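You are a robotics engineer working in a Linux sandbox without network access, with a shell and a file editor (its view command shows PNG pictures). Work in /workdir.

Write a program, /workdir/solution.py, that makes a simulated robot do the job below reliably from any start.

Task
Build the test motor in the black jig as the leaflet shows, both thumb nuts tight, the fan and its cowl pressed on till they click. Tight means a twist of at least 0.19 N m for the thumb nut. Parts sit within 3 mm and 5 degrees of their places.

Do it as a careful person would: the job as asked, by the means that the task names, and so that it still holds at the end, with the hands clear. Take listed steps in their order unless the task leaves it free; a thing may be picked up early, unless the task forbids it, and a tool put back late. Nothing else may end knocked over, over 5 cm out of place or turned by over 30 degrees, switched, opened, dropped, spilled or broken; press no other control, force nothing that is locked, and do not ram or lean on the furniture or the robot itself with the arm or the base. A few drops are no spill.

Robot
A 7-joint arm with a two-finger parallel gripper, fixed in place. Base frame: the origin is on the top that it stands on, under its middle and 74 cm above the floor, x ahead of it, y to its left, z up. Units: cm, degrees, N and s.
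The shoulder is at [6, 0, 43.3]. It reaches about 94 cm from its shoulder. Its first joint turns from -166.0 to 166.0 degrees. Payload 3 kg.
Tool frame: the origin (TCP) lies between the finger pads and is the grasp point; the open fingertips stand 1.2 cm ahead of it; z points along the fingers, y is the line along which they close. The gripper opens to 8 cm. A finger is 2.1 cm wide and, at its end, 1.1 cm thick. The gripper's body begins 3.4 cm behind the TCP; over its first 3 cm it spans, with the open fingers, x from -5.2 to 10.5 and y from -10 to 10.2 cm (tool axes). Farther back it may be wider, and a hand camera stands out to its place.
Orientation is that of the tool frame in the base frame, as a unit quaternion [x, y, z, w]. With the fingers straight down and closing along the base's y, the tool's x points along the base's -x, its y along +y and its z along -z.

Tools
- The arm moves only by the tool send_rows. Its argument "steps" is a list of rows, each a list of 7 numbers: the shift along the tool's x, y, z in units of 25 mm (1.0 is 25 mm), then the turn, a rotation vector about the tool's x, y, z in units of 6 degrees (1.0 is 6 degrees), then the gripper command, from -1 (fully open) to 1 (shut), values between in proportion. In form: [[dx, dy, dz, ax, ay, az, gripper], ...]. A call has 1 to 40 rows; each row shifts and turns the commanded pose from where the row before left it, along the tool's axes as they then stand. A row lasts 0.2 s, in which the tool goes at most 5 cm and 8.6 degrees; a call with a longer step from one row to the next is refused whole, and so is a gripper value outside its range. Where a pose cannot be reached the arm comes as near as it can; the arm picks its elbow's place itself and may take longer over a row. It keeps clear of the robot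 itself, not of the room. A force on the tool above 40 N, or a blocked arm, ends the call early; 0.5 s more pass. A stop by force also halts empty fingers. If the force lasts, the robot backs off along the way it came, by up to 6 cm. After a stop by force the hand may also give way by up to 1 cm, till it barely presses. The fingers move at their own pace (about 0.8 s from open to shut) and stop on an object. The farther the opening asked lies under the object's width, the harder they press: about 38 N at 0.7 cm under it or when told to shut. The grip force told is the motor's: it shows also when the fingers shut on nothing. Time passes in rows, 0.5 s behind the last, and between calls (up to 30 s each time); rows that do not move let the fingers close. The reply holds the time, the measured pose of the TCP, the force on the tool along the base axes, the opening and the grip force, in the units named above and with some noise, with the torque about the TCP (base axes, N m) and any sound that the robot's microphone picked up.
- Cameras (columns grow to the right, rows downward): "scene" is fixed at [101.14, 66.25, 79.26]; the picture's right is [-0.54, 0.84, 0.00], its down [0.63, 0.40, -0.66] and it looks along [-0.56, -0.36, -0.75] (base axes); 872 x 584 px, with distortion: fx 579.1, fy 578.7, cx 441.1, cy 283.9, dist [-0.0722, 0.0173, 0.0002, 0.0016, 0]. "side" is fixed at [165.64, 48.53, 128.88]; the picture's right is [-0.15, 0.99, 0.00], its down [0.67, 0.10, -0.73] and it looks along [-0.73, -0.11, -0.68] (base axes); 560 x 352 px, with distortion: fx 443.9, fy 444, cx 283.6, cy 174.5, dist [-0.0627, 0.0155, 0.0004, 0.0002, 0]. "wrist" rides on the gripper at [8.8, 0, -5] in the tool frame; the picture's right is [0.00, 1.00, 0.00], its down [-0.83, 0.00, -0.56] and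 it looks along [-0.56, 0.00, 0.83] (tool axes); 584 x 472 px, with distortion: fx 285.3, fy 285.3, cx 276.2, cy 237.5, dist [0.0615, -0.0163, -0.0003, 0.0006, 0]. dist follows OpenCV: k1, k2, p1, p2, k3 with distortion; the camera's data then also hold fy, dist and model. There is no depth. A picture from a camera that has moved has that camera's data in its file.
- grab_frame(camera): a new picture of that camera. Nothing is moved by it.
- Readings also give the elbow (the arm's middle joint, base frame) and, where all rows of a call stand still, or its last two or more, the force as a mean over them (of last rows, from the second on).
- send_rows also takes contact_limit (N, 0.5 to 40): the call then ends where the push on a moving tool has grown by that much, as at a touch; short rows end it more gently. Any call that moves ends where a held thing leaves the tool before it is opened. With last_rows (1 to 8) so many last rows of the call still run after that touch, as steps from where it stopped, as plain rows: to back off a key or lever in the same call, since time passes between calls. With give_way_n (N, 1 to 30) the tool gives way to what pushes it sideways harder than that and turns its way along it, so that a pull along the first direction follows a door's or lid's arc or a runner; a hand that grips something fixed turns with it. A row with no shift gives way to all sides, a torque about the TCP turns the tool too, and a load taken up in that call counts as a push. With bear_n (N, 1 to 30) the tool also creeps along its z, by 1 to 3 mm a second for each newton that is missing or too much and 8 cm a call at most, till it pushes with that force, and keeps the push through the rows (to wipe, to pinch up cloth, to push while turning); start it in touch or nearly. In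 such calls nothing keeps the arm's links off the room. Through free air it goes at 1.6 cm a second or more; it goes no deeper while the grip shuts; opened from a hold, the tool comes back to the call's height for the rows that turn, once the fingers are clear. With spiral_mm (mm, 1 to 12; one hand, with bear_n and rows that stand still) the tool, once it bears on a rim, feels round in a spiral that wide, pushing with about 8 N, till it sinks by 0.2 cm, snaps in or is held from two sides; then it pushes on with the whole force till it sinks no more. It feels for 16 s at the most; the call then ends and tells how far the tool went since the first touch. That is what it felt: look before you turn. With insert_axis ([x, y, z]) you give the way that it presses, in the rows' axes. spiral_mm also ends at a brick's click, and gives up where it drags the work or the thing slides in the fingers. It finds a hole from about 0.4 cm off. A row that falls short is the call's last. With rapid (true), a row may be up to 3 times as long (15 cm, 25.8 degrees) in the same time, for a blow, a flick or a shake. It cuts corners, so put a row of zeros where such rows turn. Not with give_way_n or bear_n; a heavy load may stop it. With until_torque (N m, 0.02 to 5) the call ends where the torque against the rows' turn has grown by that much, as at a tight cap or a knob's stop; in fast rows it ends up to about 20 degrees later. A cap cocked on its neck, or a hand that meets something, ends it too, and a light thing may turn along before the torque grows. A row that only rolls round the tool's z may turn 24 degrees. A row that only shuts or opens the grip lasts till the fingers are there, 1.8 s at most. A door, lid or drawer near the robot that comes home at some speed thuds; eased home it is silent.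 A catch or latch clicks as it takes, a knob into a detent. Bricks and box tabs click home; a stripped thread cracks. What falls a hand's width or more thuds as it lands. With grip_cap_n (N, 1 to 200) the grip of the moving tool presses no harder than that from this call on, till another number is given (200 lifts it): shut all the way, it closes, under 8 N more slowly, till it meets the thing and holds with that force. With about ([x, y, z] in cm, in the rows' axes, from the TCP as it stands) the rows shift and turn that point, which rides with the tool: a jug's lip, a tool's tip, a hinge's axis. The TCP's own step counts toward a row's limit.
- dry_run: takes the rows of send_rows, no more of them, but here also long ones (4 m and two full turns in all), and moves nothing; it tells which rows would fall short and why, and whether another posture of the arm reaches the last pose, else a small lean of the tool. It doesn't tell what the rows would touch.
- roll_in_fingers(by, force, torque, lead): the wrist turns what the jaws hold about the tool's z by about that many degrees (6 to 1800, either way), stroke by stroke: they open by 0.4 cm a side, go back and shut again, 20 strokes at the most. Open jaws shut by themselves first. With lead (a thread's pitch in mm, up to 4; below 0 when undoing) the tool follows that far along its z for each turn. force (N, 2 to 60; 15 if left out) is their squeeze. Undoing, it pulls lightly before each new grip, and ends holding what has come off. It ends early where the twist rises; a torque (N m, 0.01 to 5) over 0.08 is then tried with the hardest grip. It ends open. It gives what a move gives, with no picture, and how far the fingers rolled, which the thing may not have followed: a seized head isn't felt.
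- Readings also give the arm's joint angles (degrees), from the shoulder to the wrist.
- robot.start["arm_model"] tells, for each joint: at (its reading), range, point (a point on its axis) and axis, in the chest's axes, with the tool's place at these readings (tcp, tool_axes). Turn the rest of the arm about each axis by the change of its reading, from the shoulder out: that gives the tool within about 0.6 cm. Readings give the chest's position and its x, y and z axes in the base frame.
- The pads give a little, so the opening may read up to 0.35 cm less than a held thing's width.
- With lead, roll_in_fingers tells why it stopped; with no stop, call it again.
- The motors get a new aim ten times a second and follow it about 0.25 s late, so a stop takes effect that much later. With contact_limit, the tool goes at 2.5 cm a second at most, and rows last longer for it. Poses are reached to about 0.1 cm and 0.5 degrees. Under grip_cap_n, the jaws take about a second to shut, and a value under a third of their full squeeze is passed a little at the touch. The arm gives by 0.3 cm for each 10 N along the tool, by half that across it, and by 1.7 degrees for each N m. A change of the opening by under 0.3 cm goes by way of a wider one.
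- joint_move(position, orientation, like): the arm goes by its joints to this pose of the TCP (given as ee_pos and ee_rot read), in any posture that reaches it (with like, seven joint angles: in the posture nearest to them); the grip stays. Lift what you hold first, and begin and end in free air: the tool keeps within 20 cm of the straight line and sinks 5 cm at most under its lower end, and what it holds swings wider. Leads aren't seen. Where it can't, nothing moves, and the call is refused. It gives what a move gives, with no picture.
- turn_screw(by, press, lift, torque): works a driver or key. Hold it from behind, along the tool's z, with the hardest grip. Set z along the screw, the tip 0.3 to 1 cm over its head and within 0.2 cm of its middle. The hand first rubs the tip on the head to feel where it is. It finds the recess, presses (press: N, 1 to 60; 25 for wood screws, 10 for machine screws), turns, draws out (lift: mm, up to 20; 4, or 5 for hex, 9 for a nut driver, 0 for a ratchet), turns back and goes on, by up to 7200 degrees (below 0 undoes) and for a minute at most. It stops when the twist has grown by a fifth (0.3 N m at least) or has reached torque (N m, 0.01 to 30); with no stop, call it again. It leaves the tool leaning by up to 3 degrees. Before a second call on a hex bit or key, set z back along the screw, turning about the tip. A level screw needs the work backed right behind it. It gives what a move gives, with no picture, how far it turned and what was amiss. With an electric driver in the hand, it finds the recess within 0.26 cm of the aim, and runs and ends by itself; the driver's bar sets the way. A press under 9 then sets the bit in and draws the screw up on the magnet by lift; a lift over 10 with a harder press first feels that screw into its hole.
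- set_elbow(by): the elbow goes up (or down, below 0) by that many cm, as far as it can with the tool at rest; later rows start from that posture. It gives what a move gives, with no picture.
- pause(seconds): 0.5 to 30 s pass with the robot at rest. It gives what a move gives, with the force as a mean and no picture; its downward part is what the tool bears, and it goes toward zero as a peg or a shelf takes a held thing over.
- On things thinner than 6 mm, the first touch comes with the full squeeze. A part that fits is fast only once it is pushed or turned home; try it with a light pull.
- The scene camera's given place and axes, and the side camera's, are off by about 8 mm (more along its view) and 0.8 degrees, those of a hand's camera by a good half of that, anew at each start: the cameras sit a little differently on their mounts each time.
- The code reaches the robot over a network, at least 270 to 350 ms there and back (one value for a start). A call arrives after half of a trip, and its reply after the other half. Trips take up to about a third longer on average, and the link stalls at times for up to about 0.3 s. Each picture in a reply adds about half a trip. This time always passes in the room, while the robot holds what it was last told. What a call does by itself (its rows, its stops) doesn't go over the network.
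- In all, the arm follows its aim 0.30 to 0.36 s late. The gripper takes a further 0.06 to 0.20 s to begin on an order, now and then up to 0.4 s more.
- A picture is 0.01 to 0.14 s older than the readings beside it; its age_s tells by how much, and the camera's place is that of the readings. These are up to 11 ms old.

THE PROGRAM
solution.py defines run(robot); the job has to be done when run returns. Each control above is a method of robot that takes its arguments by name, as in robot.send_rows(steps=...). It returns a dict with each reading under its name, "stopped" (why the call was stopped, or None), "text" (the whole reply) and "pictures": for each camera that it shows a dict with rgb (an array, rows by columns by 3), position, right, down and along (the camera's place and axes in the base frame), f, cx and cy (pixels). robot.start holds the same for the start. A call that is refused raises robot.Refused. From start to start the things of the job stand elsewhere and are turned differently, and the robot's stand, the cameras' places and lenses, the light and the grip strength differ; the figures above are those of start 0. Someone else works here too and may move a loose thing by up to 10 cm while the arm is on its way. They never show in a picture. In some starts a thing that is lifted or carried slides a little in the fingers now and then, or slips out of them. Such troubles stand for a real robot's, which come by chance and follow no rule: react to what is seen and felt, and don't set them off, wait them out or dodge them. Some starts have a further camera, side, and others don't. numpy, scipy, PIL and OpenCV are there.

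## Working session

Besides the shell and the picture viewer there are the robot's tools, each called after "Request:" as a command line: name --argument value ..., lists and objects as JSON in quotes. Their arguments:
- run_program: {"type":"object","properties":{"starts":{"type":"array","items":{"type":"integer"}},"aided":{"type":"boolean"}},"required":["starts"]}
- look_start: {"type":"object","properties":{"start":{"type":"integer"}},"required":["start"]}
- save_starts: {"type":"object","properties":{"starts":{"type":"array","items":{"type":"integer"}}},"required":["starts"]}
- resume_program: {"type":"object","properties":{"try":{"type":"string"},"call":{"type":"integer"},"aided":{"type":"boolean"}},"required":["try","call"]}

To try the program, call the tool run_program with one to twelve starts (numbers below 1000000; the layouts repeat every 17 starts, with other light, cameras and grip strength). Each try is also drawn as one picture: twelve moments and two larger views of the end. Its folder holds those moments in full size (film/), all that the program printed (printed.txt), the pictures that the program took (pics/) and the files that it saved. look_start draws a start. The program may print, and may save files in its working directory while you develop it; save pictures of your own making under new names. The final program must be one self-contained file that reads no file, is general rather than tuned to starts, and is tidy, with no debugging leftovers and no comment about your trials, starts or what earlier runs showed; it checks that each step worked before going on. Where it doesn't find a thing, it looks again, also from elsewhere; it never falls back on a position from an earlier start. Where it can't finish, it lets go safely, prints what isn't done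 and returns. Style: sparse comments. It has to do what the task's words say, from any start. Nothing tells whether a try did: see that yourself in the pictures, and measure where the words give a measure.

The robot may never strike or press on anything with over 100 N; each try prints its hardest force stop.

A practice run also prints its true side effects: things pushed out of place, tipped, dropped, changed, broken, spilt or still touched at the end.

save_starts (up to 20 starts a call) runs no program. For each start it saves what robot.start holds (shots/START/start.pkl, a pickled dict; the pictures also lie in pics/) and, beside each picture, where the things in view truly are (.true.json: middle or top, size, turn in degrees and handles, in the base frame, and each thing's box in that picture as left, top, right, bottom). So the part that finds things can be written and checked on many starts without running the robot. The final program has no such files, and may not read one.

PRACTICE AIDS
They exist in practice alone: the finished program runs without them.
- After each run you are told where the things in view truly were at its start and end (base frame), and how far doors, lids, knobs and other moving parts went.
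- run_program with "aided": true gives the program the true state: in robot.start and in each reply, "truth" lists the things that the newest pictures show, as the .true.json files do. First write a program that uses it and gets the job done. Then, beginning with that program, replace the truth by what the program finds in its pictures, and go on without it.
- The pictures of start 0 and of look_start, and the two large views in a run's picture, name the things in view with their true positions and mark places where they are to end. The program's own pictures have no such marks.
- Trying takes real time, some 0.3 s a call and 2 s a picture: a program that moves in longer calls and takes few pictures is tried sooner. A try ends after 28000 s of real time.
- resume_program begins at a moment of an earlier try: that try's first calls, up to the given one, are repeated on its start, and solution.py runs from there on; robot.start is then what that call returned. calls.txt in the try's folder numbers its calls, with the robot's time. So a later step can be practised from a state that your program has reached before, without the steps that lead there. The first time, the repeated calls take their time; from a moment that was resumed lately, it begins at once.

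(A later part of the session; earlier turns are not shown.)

View /workdir/v/a.png

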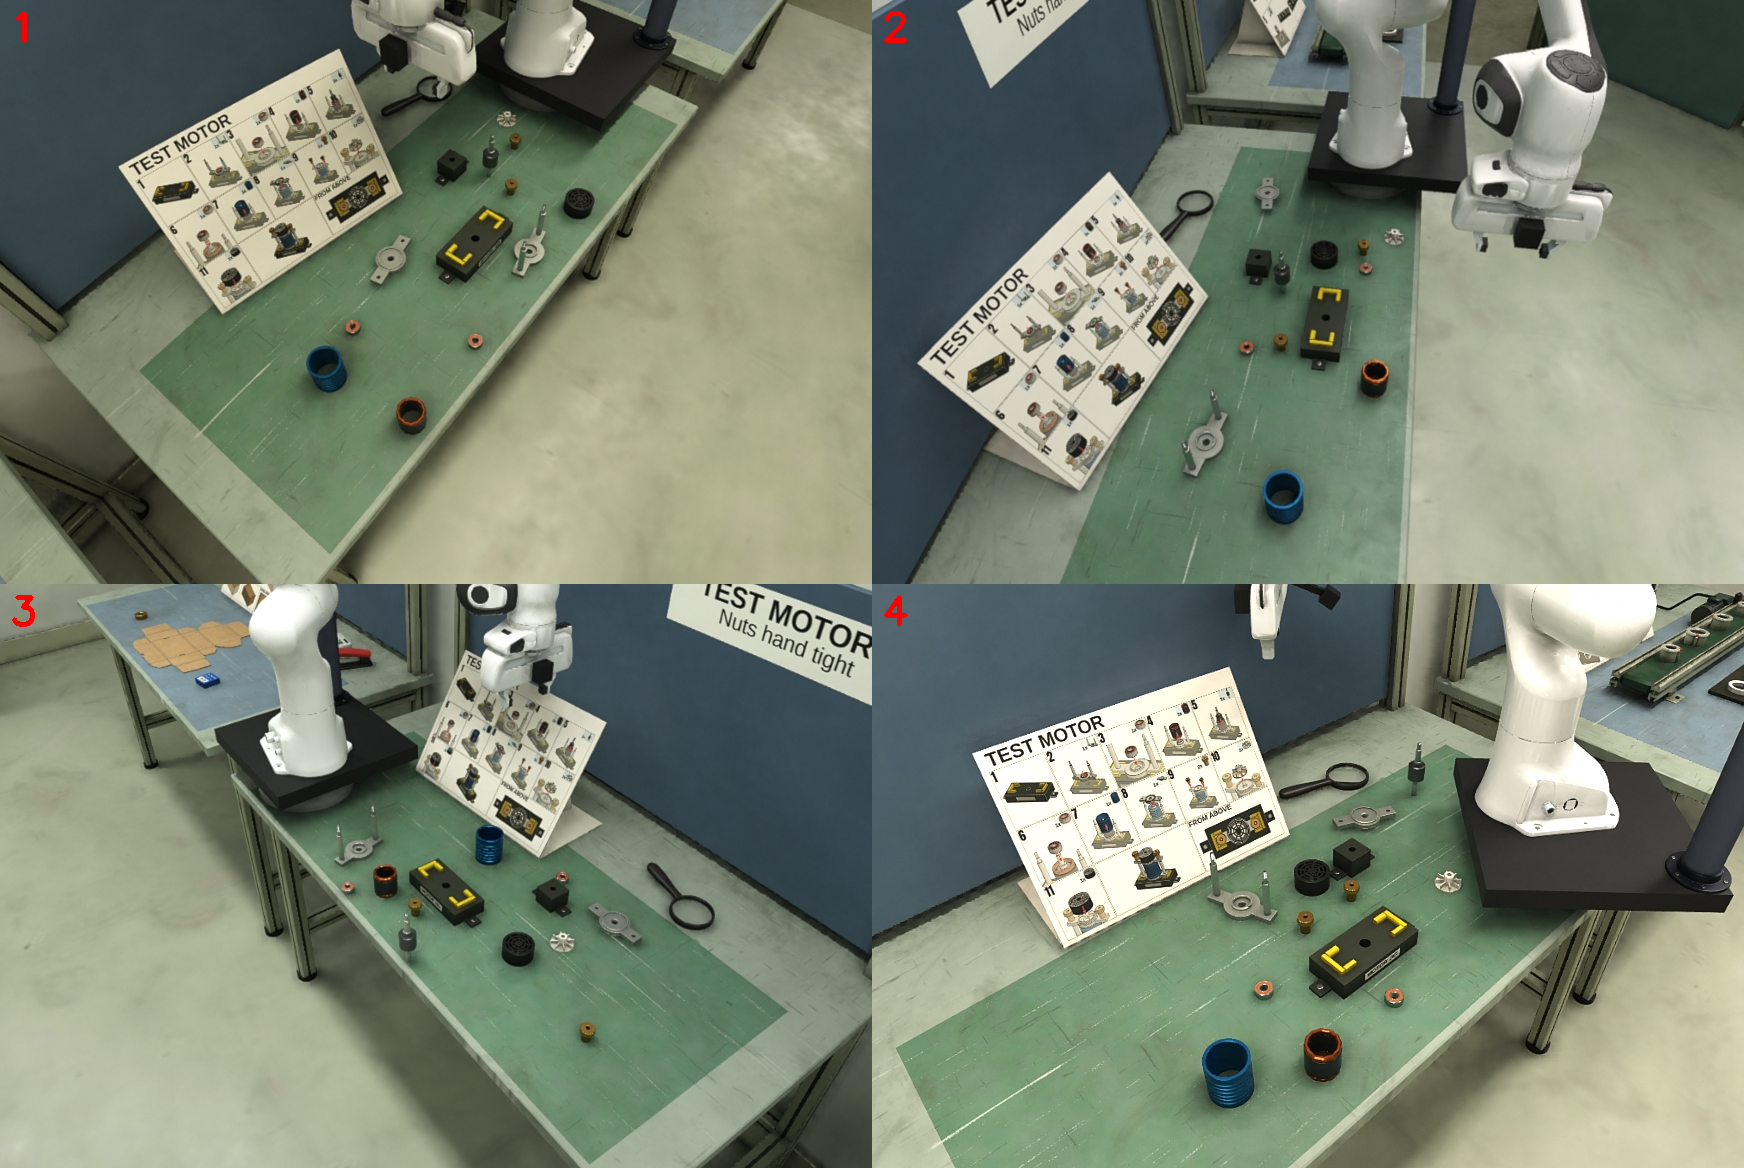

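View /workdir/v/e.png

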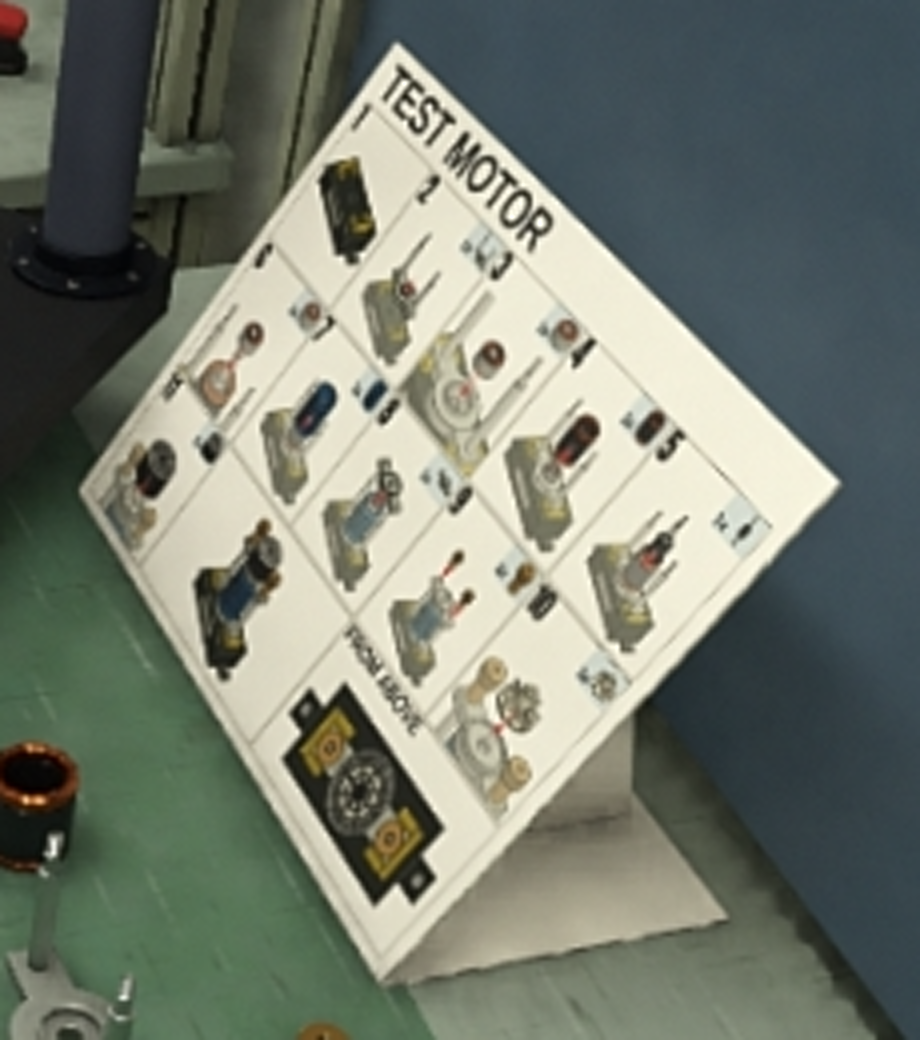

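View /workdir/v/b.png

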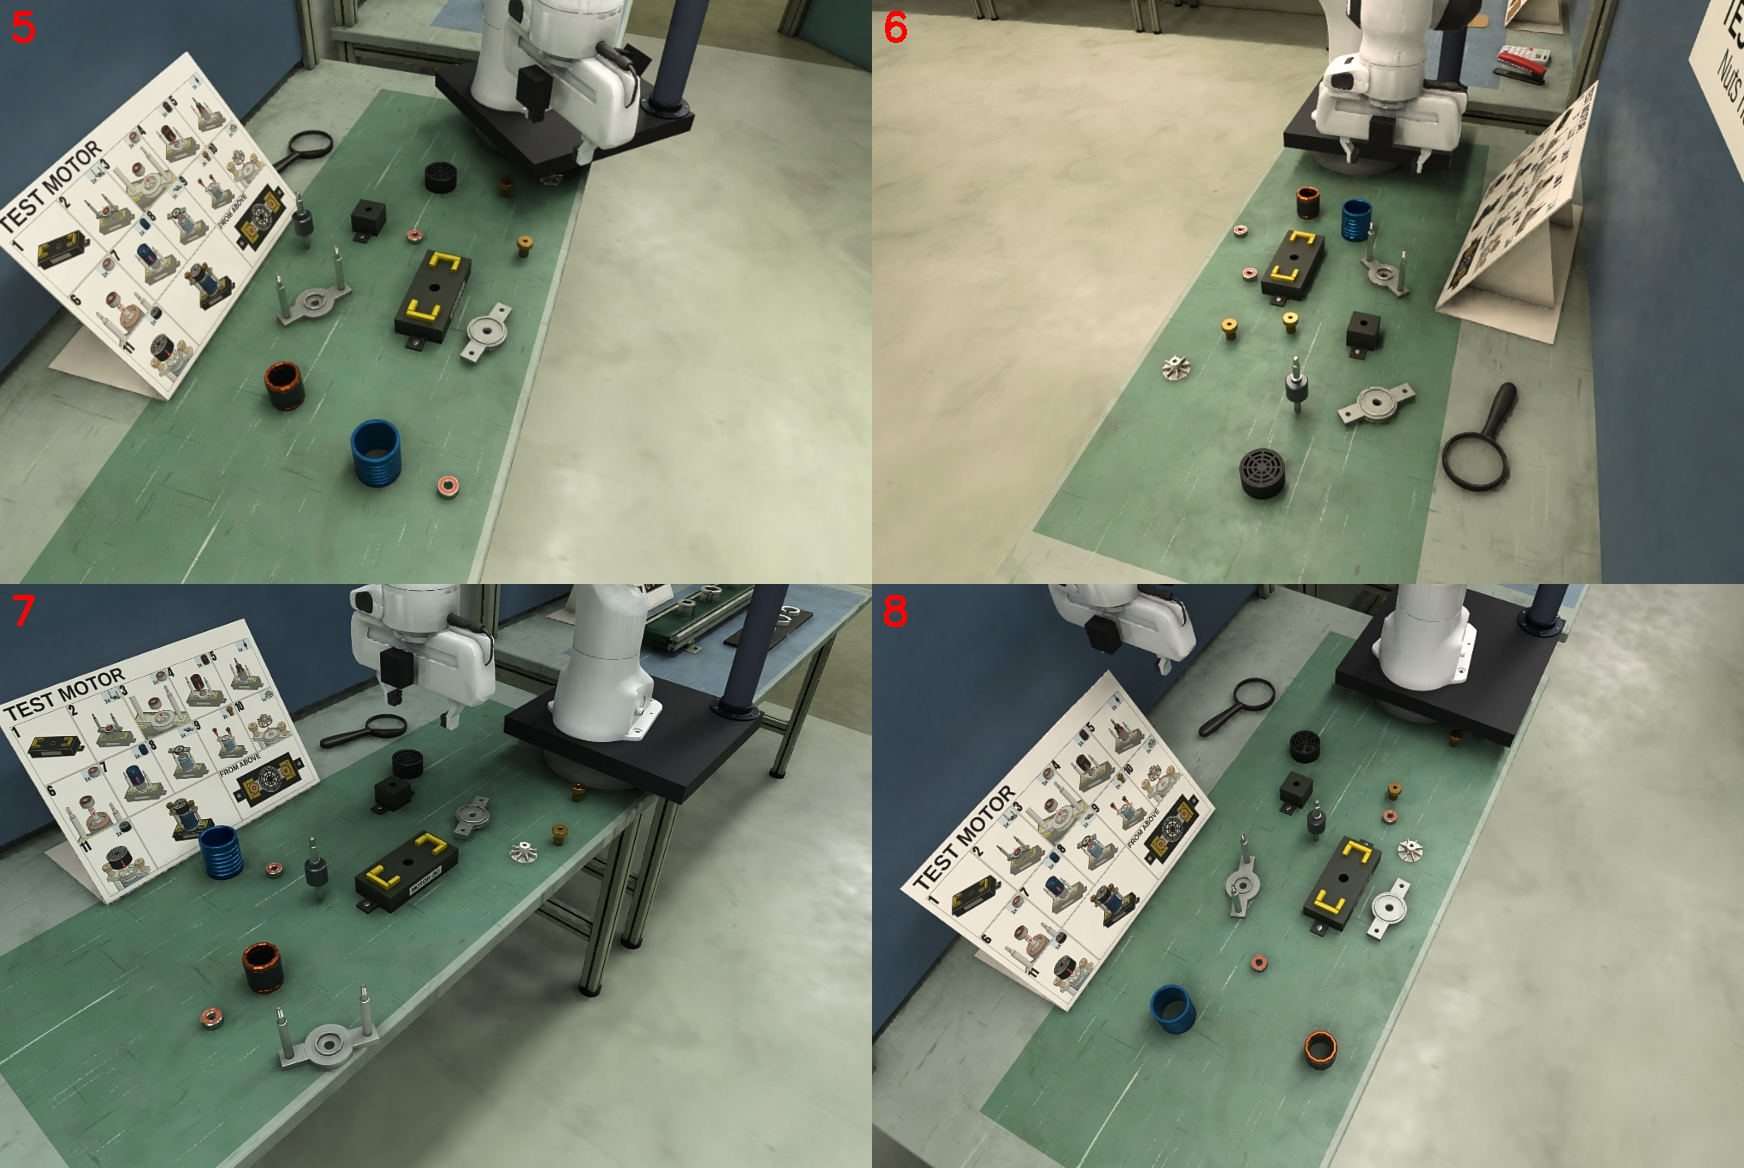

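View /workdir/v/c.png

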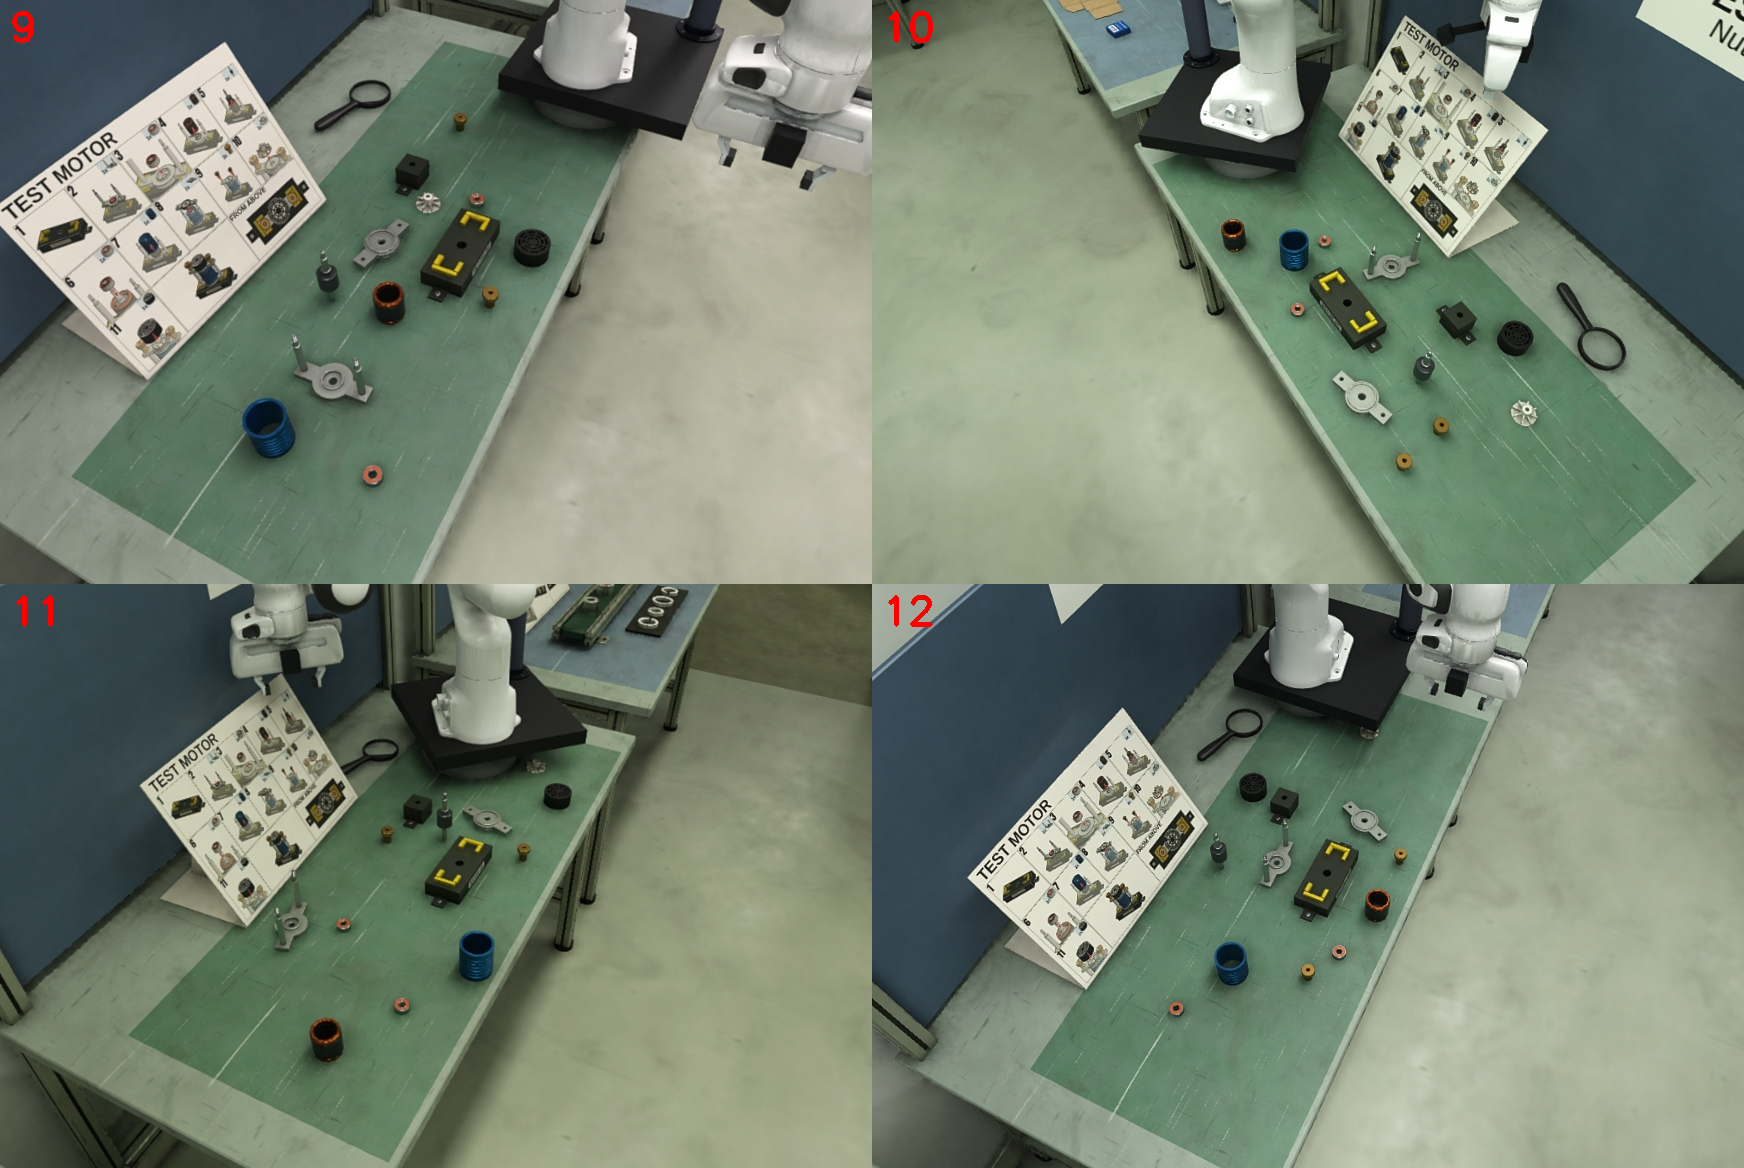

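View /workdir/v/d.png

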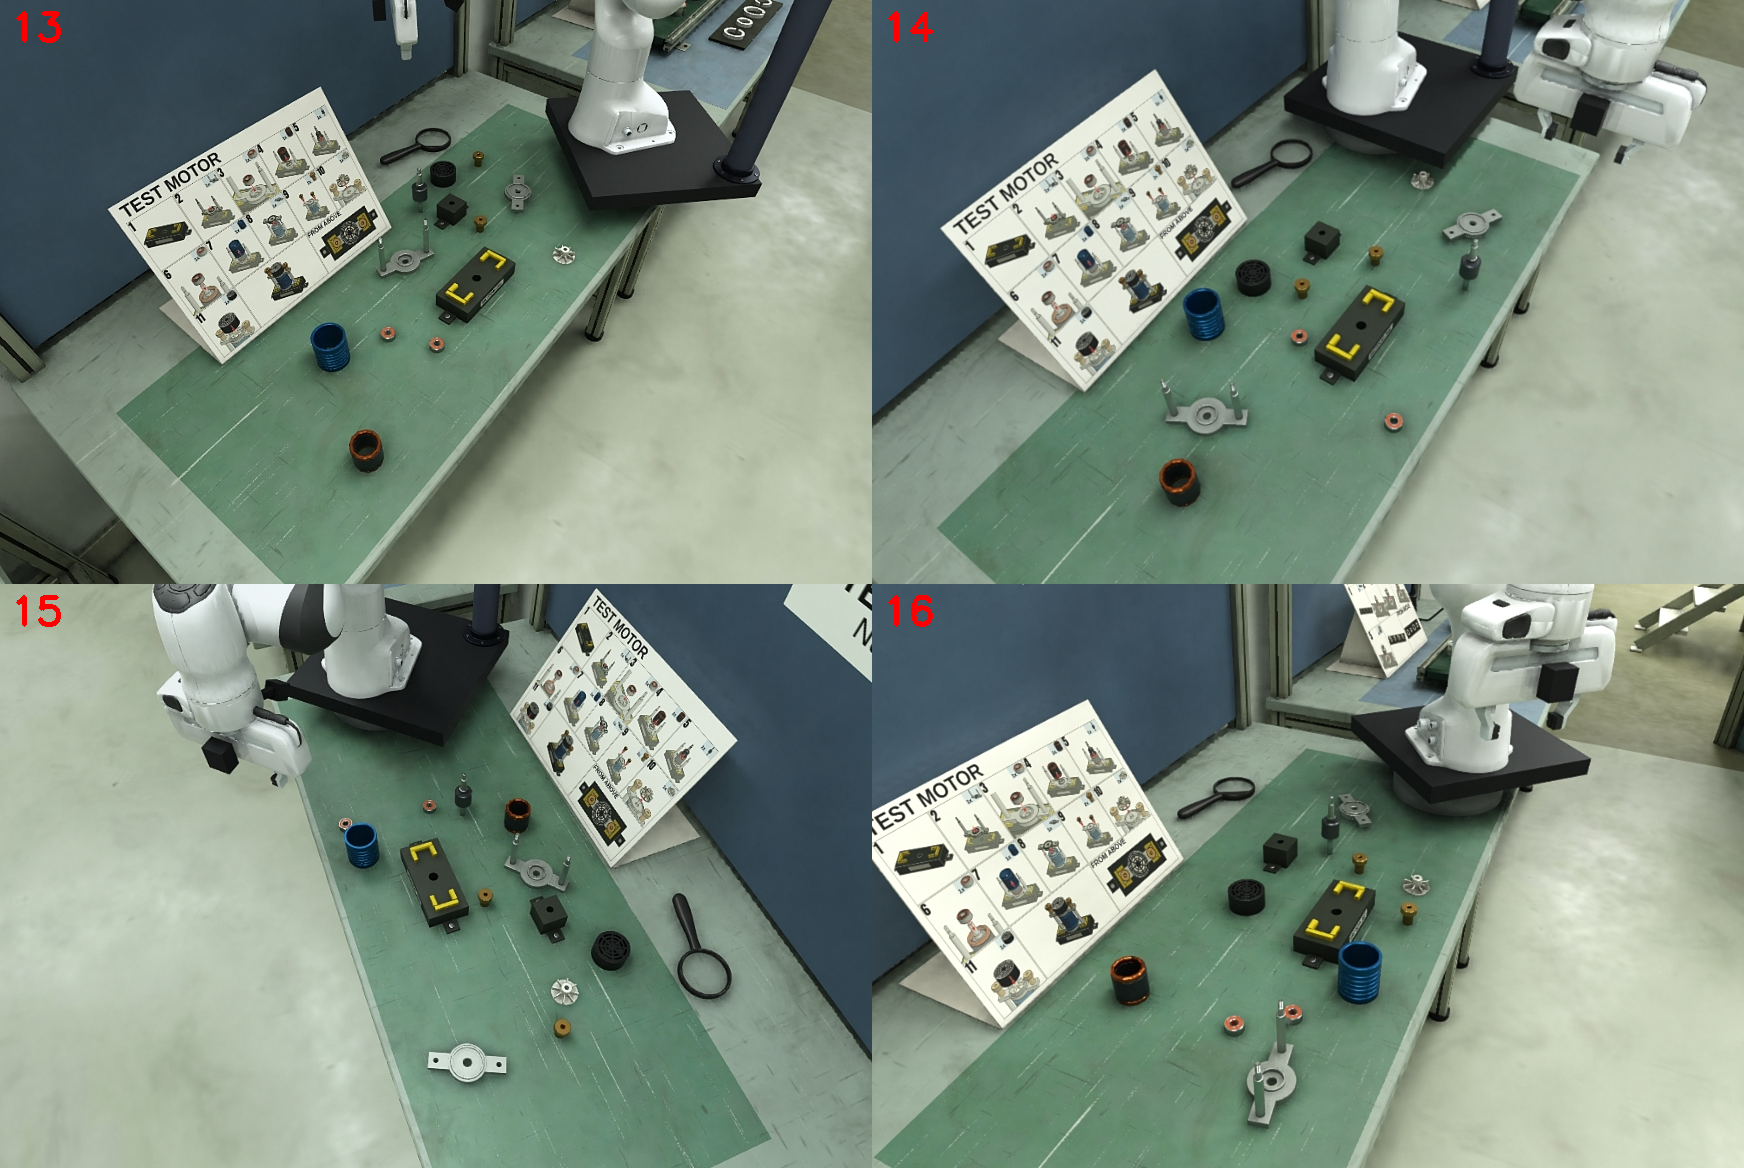

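```bash
cd /workdir; python3 - <<'E'
import json,pickle,glob
import numpy as np
seen=set()
for i in range(17):
  for f in glob.glob(f'shots/{i}/pics/*.true.json'):
    for x in json.load(open(f))['things']:
        if x['name'] not in seen or 'leaf' in x['name'] and 'scene' in f:
            seen.add(x['name']);print(i,x)
E
```

```text
0 {'name': 'front end shield', 'centre': [32.0, 41.6, 4.7], 'size': [11.4, 5.7, 9.4], 'yaw': 47.0, 'tilt': 0, 'foot_top_z': [0.0, 9.4]}
0 {'name': 'ball bearing', 'centre': [14.6, 2.9, 0.6], 'size': [2.6, 2.6, 1.2], 'yaw': 13.0, 'tilt': 0, 'foot_top_z': [0.0, 1.2]}
0 {'name': 'wound stator', 'centre': [20.8, 33.5, 2.5], 'size': [4.6, 4.6, 5.0], 'yaw': 15.0, 'tilt': 0, 'foot_top_z': [0.0, 5.0]}
0 {'name': 'motor rotor', 'centre': [44.8, 18.9, 5.7], 'size': [3.1, 3.1, 11.3], 'yaw': 28.0, 'tilt': 0, 'foot_top_z': [0.0, 11.3], 'box': [452, 30, 541, 75]}
0 {'name': 'housing ring', 'centre': [20.3, 22.2, 3.1], 'size': [5.6, 5.6, 6.2], 'yaw': -136.0, 'tilt': 0, 'foot_top_z': [0.0, 6.2]}
0 {'name': 'rear end shield', 'centre': [67.2, 55.5, 0.8], 'size': [11.4, 5.7, 1.6], 'yaw': -130.0, 'tilt': 0, 'foot_top_z': [0.0, 1.6]}
0 {'name': 'thumb nut', 'centre': [28.0, 52.3, 1.5], 'size': [2.5, 2.5, 3.0], 'yaw': 26.0, 'tilt': 0, 'foot_top_z': [0.0, 3.0]}
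0 {'name': 'cooling fan', 'centre': [54.5, 44.1, 1.0], 'size': [4.2, 4.2, 2.0], 'yaw': 175.0, 'tilt': 0, 'foot_top_z': [0.0, 2.0]}
0 {'name': 'fan cowl', 'centre': [48.1, 60.8, 1.5], 'size': [5.7, 5.7, 3.0], 'yaw': 16.0, 'tilt': 0, 'foot_top_z': [0.0, 3.0]}
1 {'name': 'leaflet', 'centre': [67.3, -16.5, 13.3], 'size': [42.0, 19.3, 26.5], 'yaw': 170.0, 'tilt': 0, 'foot_top_z': [0.0, 26.5], 'box': [-35, 65, 222, 456]}
1 {'name': 'leaflet', 'centre': [67.3, -16.5, 13.3], 'size': [42.0, 19.3, 26.5], 'yaw': 170.0, 'tilt': 0, 'foot_top_z': [0.0, 26.5], 'box': [117, 48, 403, 315]}
3 {'name': 'leaflet', 'centre': [30.5, 34.4, 13.3], 'size': [42.0, 19.3, 26.5], 'yaw': 3.0, 'tilt': 0, 'foot_top_z': [0.0, 26.5], 'box': [415, 66, 608, 275]}
4 {'name': 'magnifying glass', 'centre': [38.2, -18.4, 0.9], 'size': [19.0, 8.3, 1.8], 'yaw': -150.0, 'tilt': 0, 'foot_top_z': [0.0, 1.8], 'handles': [[42.3, -16.0, 0.9]], 'box': [155, -13, 285, 133]}
4 {'name': 'leaflet', 'centre': [65.7, 4.8, 13.3], 'size': [42.0, 19.3, 26.5], 'yaw': -138.0, 'tilt': 0, 'foot_top_z': [0.0, 26.5], 'box': [99, 82, 418, 366]}
6 {'name': 'leaflet', 'centre': [29.1, 36.9, 13.3], 'size': [42.0, 19.3, 26.5], 'yaw': -8.0, 'tilt': 0, 'foot_top_z': [0.0, 26.5], 'box': [562, 78, 729, 346]}
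8 {'name': 'leaflet', 'centre': [67.3, -30.7, 13.3], 'size': [42.0, 19.3, 26.5], 'yaw': 179.0, 'tilt': 0, 'foot_top_z': [0.0, 26.5], 'box': [29, 84, 344, 429]}
10 {'name': 'leaflet', 'centre': [41.0, -0.7, 13.3], 'size': [42.0, 19.3, 26.5], 'yaw': -47.0, 'tilt': 0, 'foot_top_z': [0.0, 26.5], 'box': [466, 15, 677, 259]}
11 {'name': 'leaflet', 'centre': [18.8, -50.2, 13.3], 'size': [42.0, 19.3, 26.5], 'yaw': 138.0, 'tilt': 0, 'foot_top_z': [0.0, 26.5], 'box': [139, 89, 358, 345]}
13 {'name': 'leaflet', 'centre': [74.2, 22.3, 13.3], 'size': [42.0, 19.3, 26.5], 'yaw': -136.0, 'tilt': 0, 'foot_top_z': [0.0, 26.5], 'box': [107, 86, 393, 365]}
```

```bash
cd /workdir; python3 - <<'E'
import json,pickle
import numpy as np
for i in range(17):
    d=pickle.load(open(f'/workdir/shots/{i}/start.pkl','rb'))
    print(i,d['ee_pos'],d['ee_rot'],d['joint angles'],d['elbow'],d['chest position'],d['chest axes'][0], [k for k in d if k not in('pictures',)][-1])
    w=d['pictures']['wrist'];print('      ',w['f'],w['fy'],w['cx'],w['cy'],w['dist'],d['pictures']['scene']['f'])
E
cat > solution.py <<'E'
import numpy as np, pickle
def run(robot):
    for k,v in robot.start.items():
        if k!='pictures': print(k,v)
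    print([a for a in dir(robot)])
    print(robot.dry_run(steps=[[0,0,4,0,0,0,-1],[-15,0,0,0,0,0,-1]]))
    r=robot.send_rows(steps=[[0,0,0,0,0,0,-1]])
    print(r['text'],list(r['pictures']), list(r))
    r=robot.grab_frame(camera='wrist')
    print(r['text'],list(r['pictures']), list(r))
E
```

```text
0 [51.13, -0.23, 31.9] [0.0, 1.0, 0.001, 0.0] [3.6, -6.7, -4.0, 144.7, -0.7, 42.0, 0.1] [10.37, -0.27, 75.64] [0.03, -0.04, 43.33] [1.0, 0.0002, 0.0] chest axes
       285.3 285.3 276.2 237.5 [ 0.0615 -0.0163 -0.0003  0.0006  0.    ] 579.1
1 [50.06, 3.3, 33.28] [-0.001, 1.0, 0.0, 0.0] [1.7, -9.9, 2.6, 145.8, 0.7, 44.0, 3.8] [8.47, 0.69, 75.79] [-0.12, -0.09, 43.32] [1.0, 0.0, 0.0] chest axes
       285.3 285.3 276.2 237.5 [ 0.0615 -0.0163 -0.0003  0.0006  0.    ] 567.5
2 [50.6, 24.09, 25.45] [0.0, 1.0, 0.0, -0.001] [27.8, 9.4, 0.6, 136.1, -0.2, 34.4, 28.5] [17.82, 6.29, 73.19] [0.01, -0.04, 43.35] [1.0, 0.0, 0.0] chest axes
       285.3 285.3 276.2 237.5 [ 0.0615 -0.0163 -0.0003  0.0006  0.    ] 561.5
3 [38.43, 31.09, 30.13] [0.001, 1.0, 0.0, 0.0] [40.3, -4.7, 3.5, 145.7, 0.5, 39.0, 43.4] [10.01, 4.11, 75.23] [-0.0, 0.0, 43.32] [1.0, -0.0004, 0.0] chest axes
       285.3 285.3 276.2 237.5 [ 0.0615 -0.0163 -0.0003  0.0006  0.    ] 741.9
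4 [46.56, -13.53, 31.25] [0.001, 1.0, 0.0, -0.001] [25.0, -13.4, -44.5, 148.9, -14.2, 41.6, -8.0] [6.85, -5.99, 75.31] [-0.06, 0.07, 43.31] [1.0, -0.0002, 0.0] chest axes
       285.3 285.3 276.2 237.5 [ 0.0615 -0.0163 -0.0003  0.0006  0.    ] 663.0
5 [26.56, 40.67, 30.68] [0.0, 1.0, 0.0, 0.0] [60.5, -4.6, 2.6, 144.4, 0.3, 40.2, 62.9] [8.25, 4.86, 75.36] [0.03, -0.01, 43.31] [1.0, 0.0, 0.0] chest axes
       285.3 285.3 276.2 237.5 [ 0.0615 -0.0163 -0.0003  0.0006  0.    ] 666.4
6 [45.88, 13.7, 25.47] [0.0, 1.0, 0.001, 0.0] [17.7, -2.3, 1.3, 152.1, 0.1, 30.2, 18.9] [12.63, 2.3, 75.06] [-0.03, -0.06, 43.42] [1.0, 0.0, 0.0] chest axes
       285.3 285.3 276.2 237.5 [ 0.0615 -0.0163 -0.0003  0.0006  0.    ] 620.4
7 [48.27, -2.84, 27.84] [0.0, 1.0, -0.001, 0.0] [16.4, -5.9, -20.5, 151.1, -3.8, 34.3, -0.8] [11.06, -1.49, 75.2] [-0.06, -0.02, 43.28] [1.0, 0.0, 0.0] chest axes
       285.3 285.3 276.2 237.5 [ 0.0615 -0.0163 -0.0003  0.0006  0.    ] 678.7
8 [46.93, -28.92, 32.86] [0.0, 1.0, 0.0, 0.0] [-35.1, 0.1, -0.1, 135.0, 0.0, 44.9, -35.3] [12.72, -4.79, 75.0] [-0.01, 0.03, 43.4] [1.0, 0.0, 0.0] chest axes
       285.3 285.3 276.2 237.5 [ 0.0615 -0.0163 -0.0003  0.0006  0.    ] 628.1
9 [45.29, 32.9, 29.57] [-0.001, 1.0, 0.0, 0.0] [39.3, 5.3, 0.6, 133.9, -0.1, 40.8, 40.0] [14.6, 7.08, 73.89] [-0.01, -0.06, 43.3] [1.0, 0.0, 0.0] chest axes
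       285.3 285.3 276.2 237.5 [ 0.0615 -0.0163 -0.0003  0.0006  0.    ] 673.3
10 [48.42, -2.98, 28.93] [0.0, 1.0, 0.001, -0.001] [11.0, -7.3, -15.4, 150.7, -3.3, 36.4, -1.6] [10.05, -1.41, 76.01] [-0.13, 0.02, 43.29] [1.0, 0.0, 0.0] chest axes
       285.3 285.3 276.2 237.5 [ 0.0615 -0.0163 -0.0003  0.0006  0.    ] 555.4
11 [9.97, -39.86, 29.18] [0.0, 1.0, 0.001, 0.001] [-83.6, -11.3, -0.8, 155.1, -0.3, 36.2, -84.1] [6.05, -1.69, 76.1] [-0.03, 0.01, 43.32] [1.0, 0.0004, 0.0] chest axes
       285.3 285.3 276.2 237.5 [ 0.0615 -0.0163 -0.0003  0.0006  0.    ] 741.9
12 [21.06, 38.44, 29.21] [0.001, 1.0, -0.001, 0.0] [67.8, -9.4, 0.9, 152.9, 0.3, 36.5, 68.5] [6.87, 3.25, 75.74] [0.07, -0.03, 43.39] [1.0, 0.0, 0.0] chest axes
       285.3 285.3 276.2 237.5 [ 0.0615 -0.0163 -0.0003  0.0006  0.    ] 741.9
13 [46.95, -2.67, 31.07] [0.0, 1.0, 0.0, 0.0] [0.7, -12.3, -4.7, 152.4, -1.6, 39.9, -2.7] [7.55, -0.46, 75.81] [-0.04, -0.06, 43.37] [1.0, -0.0002, 0.0] chest axes
       285.3 285.3 276.2 237.5 [ 0.0615 -0.0163 -0.0003  0.0006  0.    ] 572.7
14 [29.15, 45.39, 31.43] [0.0, 1.0, 0.0, 0.0] [62.8, 2.9, 0.1, 134.0, 0.0, 43.1, 62.9] [10.34, 8.94, 74.3] [-0.07, 0.01, 43.15] [1.0, 0.0, 0.0] chest axes
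       285.3 285.3 276.2 237.5 [ 0.0615 -0.0163 -0.0003  0.0006  0.    ] 655.3
15 [47.98, 7.03, 27.69] [-0.001, 1.0, 0.001, 0.0] [6.5, -5.0, 3.1, 151.0, 0.5, 34.0, 9.1] [11.74, 1.17, 75.41] [0.14, -0.0, 43.27] [1.0, 0.0002, 0.0] chest axes
       285.3 285.3 276.2 237.5 [ 0.0615 -0.0163 -0.0003  0.0006  0.    ] 621.1
16 [44.11, -20.28, 34.4] [0.001, 1.0, 0.0, 0.0] [14.9, -17.4, -43.2, 146.5, -16.1, 47.5, -15.9] [4.03, -6.28, 75.39] [0.12, -0.0, 43.36] [1.0, 0.0004, 0.0] chest axes
       285.3 285.3 276.2 237.5 [ 0.0615 -0.0163 -0.0003  0.0006  0.    ] 682.0
```

Request:
run_program --starts '[4]' --aided true

```text
start 4: the program ran to its end; ended at 2 s after 3 calls; force stops 0; side effects: none; picture: runs/002_start4/film.png
truly, at the start (base frame, cm): front end shield middle [49.8, 16.0, 4.7], turned -25.0 degrees; ball bearing middle [27.2, 33.1, 0.6], turned 134.0 degrees; wound stator middle [36.5, 43.6, 2.5], turned -175.0 degrees; motor rotor middle [21.0, -15.9, 5.7], turned -41.0 degrees; ball bearing middle [44.8, 32.5, 0.6], turned 153.0 degrees; housing ring middle [47.4, 47.0, 3.1], turned 57.0 degrees; rear end shield middle [30.5, -7.3, 0.8], turned -158.0 degrees; thumb nut middle [32.9, 13.3, 1.5], turned -3.0 degrees; thumb nut middle [39.8, 20.5, 1.5], turned 173.0 degrees; cooling fan middle [17.4, 9.2, 1.0], turned 137.0 degrees; fan cowl middle [39.2, 10.1, 1.5], turned -52.0 degrees; magnifying glass middle [38.2, -18.4, 0.9], turned -150.0 degrees; leaflet middle [65.7, 4.8, 13.3], turned -138.0 degrees
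truly, at the end (base frame, cm): front end shield middle [49.8, 16.0, 4.7], turned -25.0 degrees; ball bearing middle [27.2, 33.1, 0.6], turned 134.0 degrees; wound stator middle [36.5, 43.6, 2.5], turned -175.0 degrees; motor rotor middle [21.0, -15.9, 5.7], turned -41.0 degrees; ball bearing middle [44.8, 32.5, 0.6], turned 153.0 degrees; housing ring middle [47.4, 47.0, 3.1], turned 57.0 degrees; rear end shield middle [30.5, -7.3, 0.8], turned -158.0 degrees; thumb nut middle [32.9, 13.3, 1.5], turned -3.0 degrees; thumb nut middle [39.8, 20.5, 1.5], turned 173.0 degrees; cooling fan middle [17.4, 9.2, 1.0], turned 137.0 degrees; fan cowl middle [39.2, 10.1, 1.5], turned -52.0 degrees; magnifying glass middle [38.2, -18.4, 0.9], turned -150.0 degrees; leaflet middle [65.7, 4.8, 13.3], turned -138.0 degrees
d', 'centre': [49.8, 16.0, 4.7], 'size': [11.4, 5.7, 9.4], 'yaw': -25.0, 'tilt': 0, 'foot_top_z': [0.0, 9.4]}, {'name': 'ball bearing', 'centre': [27.2, 33.1, 0.6], 'size': [2.6, 2.6, 1.2], 'yaw': 134.0, 'tilt': 0, 'foot_top_z': [0.0, 1.2]}, {'name': 'wound stator', 'centre': [36.5, 43.6, 2.5], 'size': [4.6, 4.6, 5.0], 'yaw': -175.0, 'tilt': 0, 'foot_top_z': [0.0, 5.0]}, {'name': 'motor rotor', 'centre': [21.0, -15.9, 5.7], 'size': [3.1, 3.1, 11.3], 'yaw': -41.0, 'tilt': 0, 'foot_top_z': [0.0, 11.3]}, {'name': 'ball bearing', 'centre': [44.8, 32.5, 0.6], 'size': [2.6, 2.6, 1.2], 'yaw': 153.0, 'tilt': 0, 'foot_top_z': [0.0, 1.2]}, {'name': 'housing ring', 'centre': [47.4, 47.0, 3.1], 'size': [5.6, 5.6, 6.2], 'yaw': 57.0, 'tilt': 0, 'foot_top_z': [0.0, 6.2]}, {'name': 'rear end shield', 'centre': [30.5, -7.3, 0.8], 'size': [11.4, 5.7, 1.6], 'yaw': -158.0, 'tilt': 0, 'foot_top_z': [0.0, 1.6]}, {'name': 'thumb nut', 'centre': [32.9, 13.3, 1.5], 'size': [2.5, 2.5, 3.0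], 'yaw': -3.0, 'tilt': 0, 'foot_top_z': [0.0, 3.0]}, {'name': 'thumb nut', 'centre': [39.8, 20.5, 1.5], 'size': [2.5, 2.5, 3.0], 'yaw': 173.0, 'tilt': 0, 'foot_top_z': [0.0, 3.0]}, {'name': 'cooling fan', 'centre': [17.4, 9.2, 1.0], 'size': [4.2, 4.2, 2.0], 'yaw': 137.0, 'tilt': 0, 'foot_top_z': [0.0, 2.0]}, {'name': 'fan cowl', 'centre': [39.2, 10.1, 1.5], 'size': [5.7, 5.7, 3.0], 'yaw': -52.0, 'tilt': 0, 'foot_top_z': [0.0, 3.0]}, {'name': 'magnifying glass', 'centre': [38.2, -18.4, 0.9], 'size': [19.0, 8.3, 1.8], 'yaw': -150.0, 'tilt': 0, 'foot_top_z': [0.0, 1.8], 'handles': [[42.3, -16.0, 0.9]]}, {'name': 'leaflet', 'centre': [65.7, 4.8, 13.3], 'size': [42.0, 19.3, 26.5], 'yaw': -138.0, 'tilt': 0, 'foot_top_z': [0.0, 26.5]}], 'pictures': {}}
clock: 1.4
ee_pos: [46.56, -13.52, 31.25]
ee_rot: [0.001, 1.0, 0.0, -0.001]
contact_force: [-0.5, -0.1, 0.7]
mean force: [-0.12, 0.46, 0.18]
torque: [0.0, -0.01, 0.01]
grip_width: 7.98
gripper_force: 0.1
joint angles: [25.0, -13.4, -44.5, 148.9, -14.2, 41.6, -8.0]
elbow: [6.85, -5.99, 75.31]
joints allow a turn about the tool's z of: [130.0, -230.0]
chest position: [-0.06, 0.07, 43.31]
chest axes: [[1.0, 0.0, 0.0], [0.0, 1.0, 0.0], [0.0, 0.0, 1.0]] [] ['stopped', 'text', 'clock', 'ee_pos', 'ee_rot', 'contact_force', 'mean force', 'torque', 'grip_width', 'gripper_force', 'joint angles', 'elbow', "joints allow a turn about the tool's z of", 'chest position', 'chest axes', 'truth', 'pictures']
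taken ['wrist'] ['stopped', 'text', 'taken', 'truth', 'pictures']
```

```bash
cd /workdir; ls -R runs; cut -c1-1800 runs/002_start4/printed.txt | grep -v '^truth' | head -60; cat runs/002_start4/calls.txt
```

```text
runs:
002_start4

runs/002_start4:
calls.txt
film
film.png
pics
printed.txt
solution.py

runs/002_start4/film:
00_0s.png
01_0s.png
02_0s.png
03_0s.png
04_0s.png
05_0s.png
06_2s.png
07_2s.png
08_2s.png
09_2s.png
10_2s.png
11_2s.png

runs/002_start4/pics:
000_scene.json
000_scene.png
000_side.json
000_side.png
000_wrist.json
000_wrist.png
003_wrist.json
003_wrist.png
stopped None
text clock: 0.0
ee_pos: [46.56, -13.53, 31.25]
ee_rot: [0.001, 1.0, 0.0, -0.001]
contact_force: [-0.5, 0.3, 0.8]
torque: [0.02, 0.01, 0.0]
grip_width: 7.98
gripper_force: 0.0
joint angles: [25.0, -13.4, -44.5, 148.9, -14.2, 41.6, -8.0]
elbow: [6.85, -5.99, 75.31]
chest position: [-0.06, 0.07, 43.31]
chest axes: [[1.0, -0.0002, 0.0], [0.0002, 1.0, 0.0], [0.0, 0.0, 1.0]]
clock 0.0
ee_pos [46.56, -13.53, 31.25]
ee_rot [0.001, 1.0, 0.0, -0.001]
contact_force [-0.5, 0.3, 0.8]
torque [0.02, 0.01, 0.0]
grip_width 7.98
gripper_force 0.0
joint angles [25.0, -13.4, -44.5, 148.9, -14.2, 41.6, -8.0]
elbow [6.85, -5.99, 75.31]
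chest position [-0.06, 0.07, 43.31]
chest axes [[1.0, -0.0002, 0.0], [0.0002, 1.0, 0.0], [0.0, 0.0, 1.0]]
arm_model {'at': [25.01, -13.39, -44.5, 148.95, -14.18, 41.56, -7.98], 'range': [[-164.0, 164.0], [-99.0, 99.0], [-164.0, 164.0], [6.0, 174.0], [-164.0, 164.0], [-33.0, 179.0], [-209.0, 119.0]], 'point': [[6.0, 0.0, 0.0], [6.0, 0.0, 0.0], [-0.63, -3.09, 30.74], [7.0, -5.91, 32.11], [37.87, -12.3, 8.68], [37.87, -12.3, 8.68], [46.59, -13.52, -2.02]], 'axis': [[0.0, 0.0, 1.0], [-0.4227, 0.9063, 0.0], [-0.2099, -0.0979, 0.9728], [0.3164, 0.9346, 0.1623], [0.657, -0.0925, -0.7482], [0.1392, 0.9903, -0.0002], [0.0001, -0.0002, -1.0]], 'slides': [False, False, False, False, False, False, False], 'tcp': [46.59, -13.53, -12.02], 'tool_axes': [[-1.0, 0.0003, -0.0001], [0.0003, 1.0, -0.0002], [0.0001, -0.0002, -1.0]]}
['Refused', '__class__', '__delattr__', '__dict__', '__dir__', '__doc__', '__eq__', '__firstlineno__', '__format__', '__ge__', '__getattr__', '__getattribute__', '__getstate__', '__gt__', '__hash__', '__init__', '__init_subclass__', '__le__', '__lt__', '__module__', '__ne__', '__new__', '__reduce__', '__reduce_ex__', '__repr__', '__setattr__', '__sizeof__', '__static_attributes__', '__str__', '__subclasshook__', '__weakref__', '_answer', '_n', 'start']
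{'stopped': None, 'text': 'every row is in reach', 'every row is in reach': '', 'truth': [{'name': 'front end shield', 'centre': [49.8, 16.0, 4.7], 'size': [11.4, 5.7, 9.4], 'yaw': -25.0, 'tilt': 0, 'foot_top_z': [0.0, 9.4]}, {'name': 'ball bearing', 'centre': [27.2, 33.1, 0.6], 'size': [2.6, 2.6, 1.2], 'yaw': 134.0, 'tilt': 0, 'foot_top_z': [0.0, 1.2]}, {'name': 'wound stator', 'centre': [36.5, 43.6, 2.5], 'size': [4.6, 4.6, 5.0], 'yaw': -175.0, 'tilt': 0, 'foot_top_z': [0.0, 5.0]}, {'name': 'motor rotor', 'centre': [21.0, -15.9, 5.7], 'size': [3.1, 3.1, 11.3], 'yaw': -41.0, 'tilt': 0, 'foot_top_z': [0.0, 11.3]}, {'name': 'ball bearing', 'centre': [44.8, 32.5, 0.6], 'size': [2.6, 2.6, 1.2], 'yaw': 153.0, 'tilt': 0, 'foot_top_z': [0.0, 1.2]}, {'name': 'housing ring', 'centre': [47.4, 47.0, 3.1], 'size': [5.6, 5.6, 6.2], 'yaw': 57.0, 'tilt': 0, 'foot_top_z': [0.0, 6.2]}, {'name': 'rear end shield', 'centre': [30.5, -7.3, 0.8], 'size': [11.4, 5.7, 1.6], 'yaw': -158.0, 'tilt': 0, 'foot_top_z': [0.0, 1.6]}, {'name': 'thumb nut', 'centre': [32.9, 13.3, 1.5], 'size': [2.5, 2.5, 3.0], 'yaw': -3.0, 'tilt': 0, 'foot_top_z': [0.0, 3.0]}, {'name': 'thumb nut', 'centre': [39.8, 20.5, 1.5], 'size': [2.5, 2.5, 3.0], 'yaw': 173.0, 'tilt': 0, 'foot_top_z': [0.0, 3.0]}, {'name': 'cooling fan', 'centre': [17.4, 9.2, 1.0], 'size': [4.2, 4.2, 2.0], 'yaw': 137.0, 'tilt': 0, 'foot_top_z': [0.0, 2.0]}, {'name': 'fan cowl', 'centre': [39.2, 10.1, 1.5], 'size': [5.7, 5.7, 3.0], 'yaw': -52.0, 'tilt': 0, 'foot_top_z': [0.0, 3.0]}, {'name': 'magnifying glass', 'centre': [38.2, -18.4, 0.9], 'size': [19.0, 8.3, 1.8], 'yaw': -150.0, 'tilt': 0, 'foot_top_z': [0.0, 1.8], 'handles': [[42.3, -16.0, 0.9]]}, {'name': 'leaflet', 'centre': [65.7, 4.8, 13.3], 'size': [42.0, 19.3, 26.5], 'yaw': -138.0, 'tilt':
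clock: 1.4
ee_pos: [46.56, -13.52, 31.25]
ee_rot: [0.001, 1.0, 0.0, -0.001]
contact_force: [-0.5, -0.1, 0.7]
mean force: [-0.12, 0.46, 0.18]
torque: [0.0, -0.01, 0.01]
grip_width: 7.98
gripper_force: 0.1
joint angles: [25.0, -13.4, -44.5, 148.9, -14.2, 41.6, -8.0]
elbow: [6.85, -5.99, 75.31]
joints allow a turn about the tool's z of: [130.0, -230.0]
chest position: [-0.06, 0.07, 43.31]
chest axes: [[1.0, 0.0, 0.0], [0.0, 1.0, 0.0], [0.0, 0.0, 1.0]] [] ['stopped', 'text', 'clock', 'ee_pos', 'ee_rot', 'contact_force', 'mean force', 'torque', 'grip_width', 'gripper_force', 'joint angles', 'elbow', "joints allow a turn about the tool's z of", 'chest position', 'chest axes', 'truth', 'pictures']
taken ['wrist'] ['stopped', 'text', 'taken', 'truth', 'pictures']
1 0.2 s dry_run
2 1.4 s send_rows
3 1.7 s grab_frame
```

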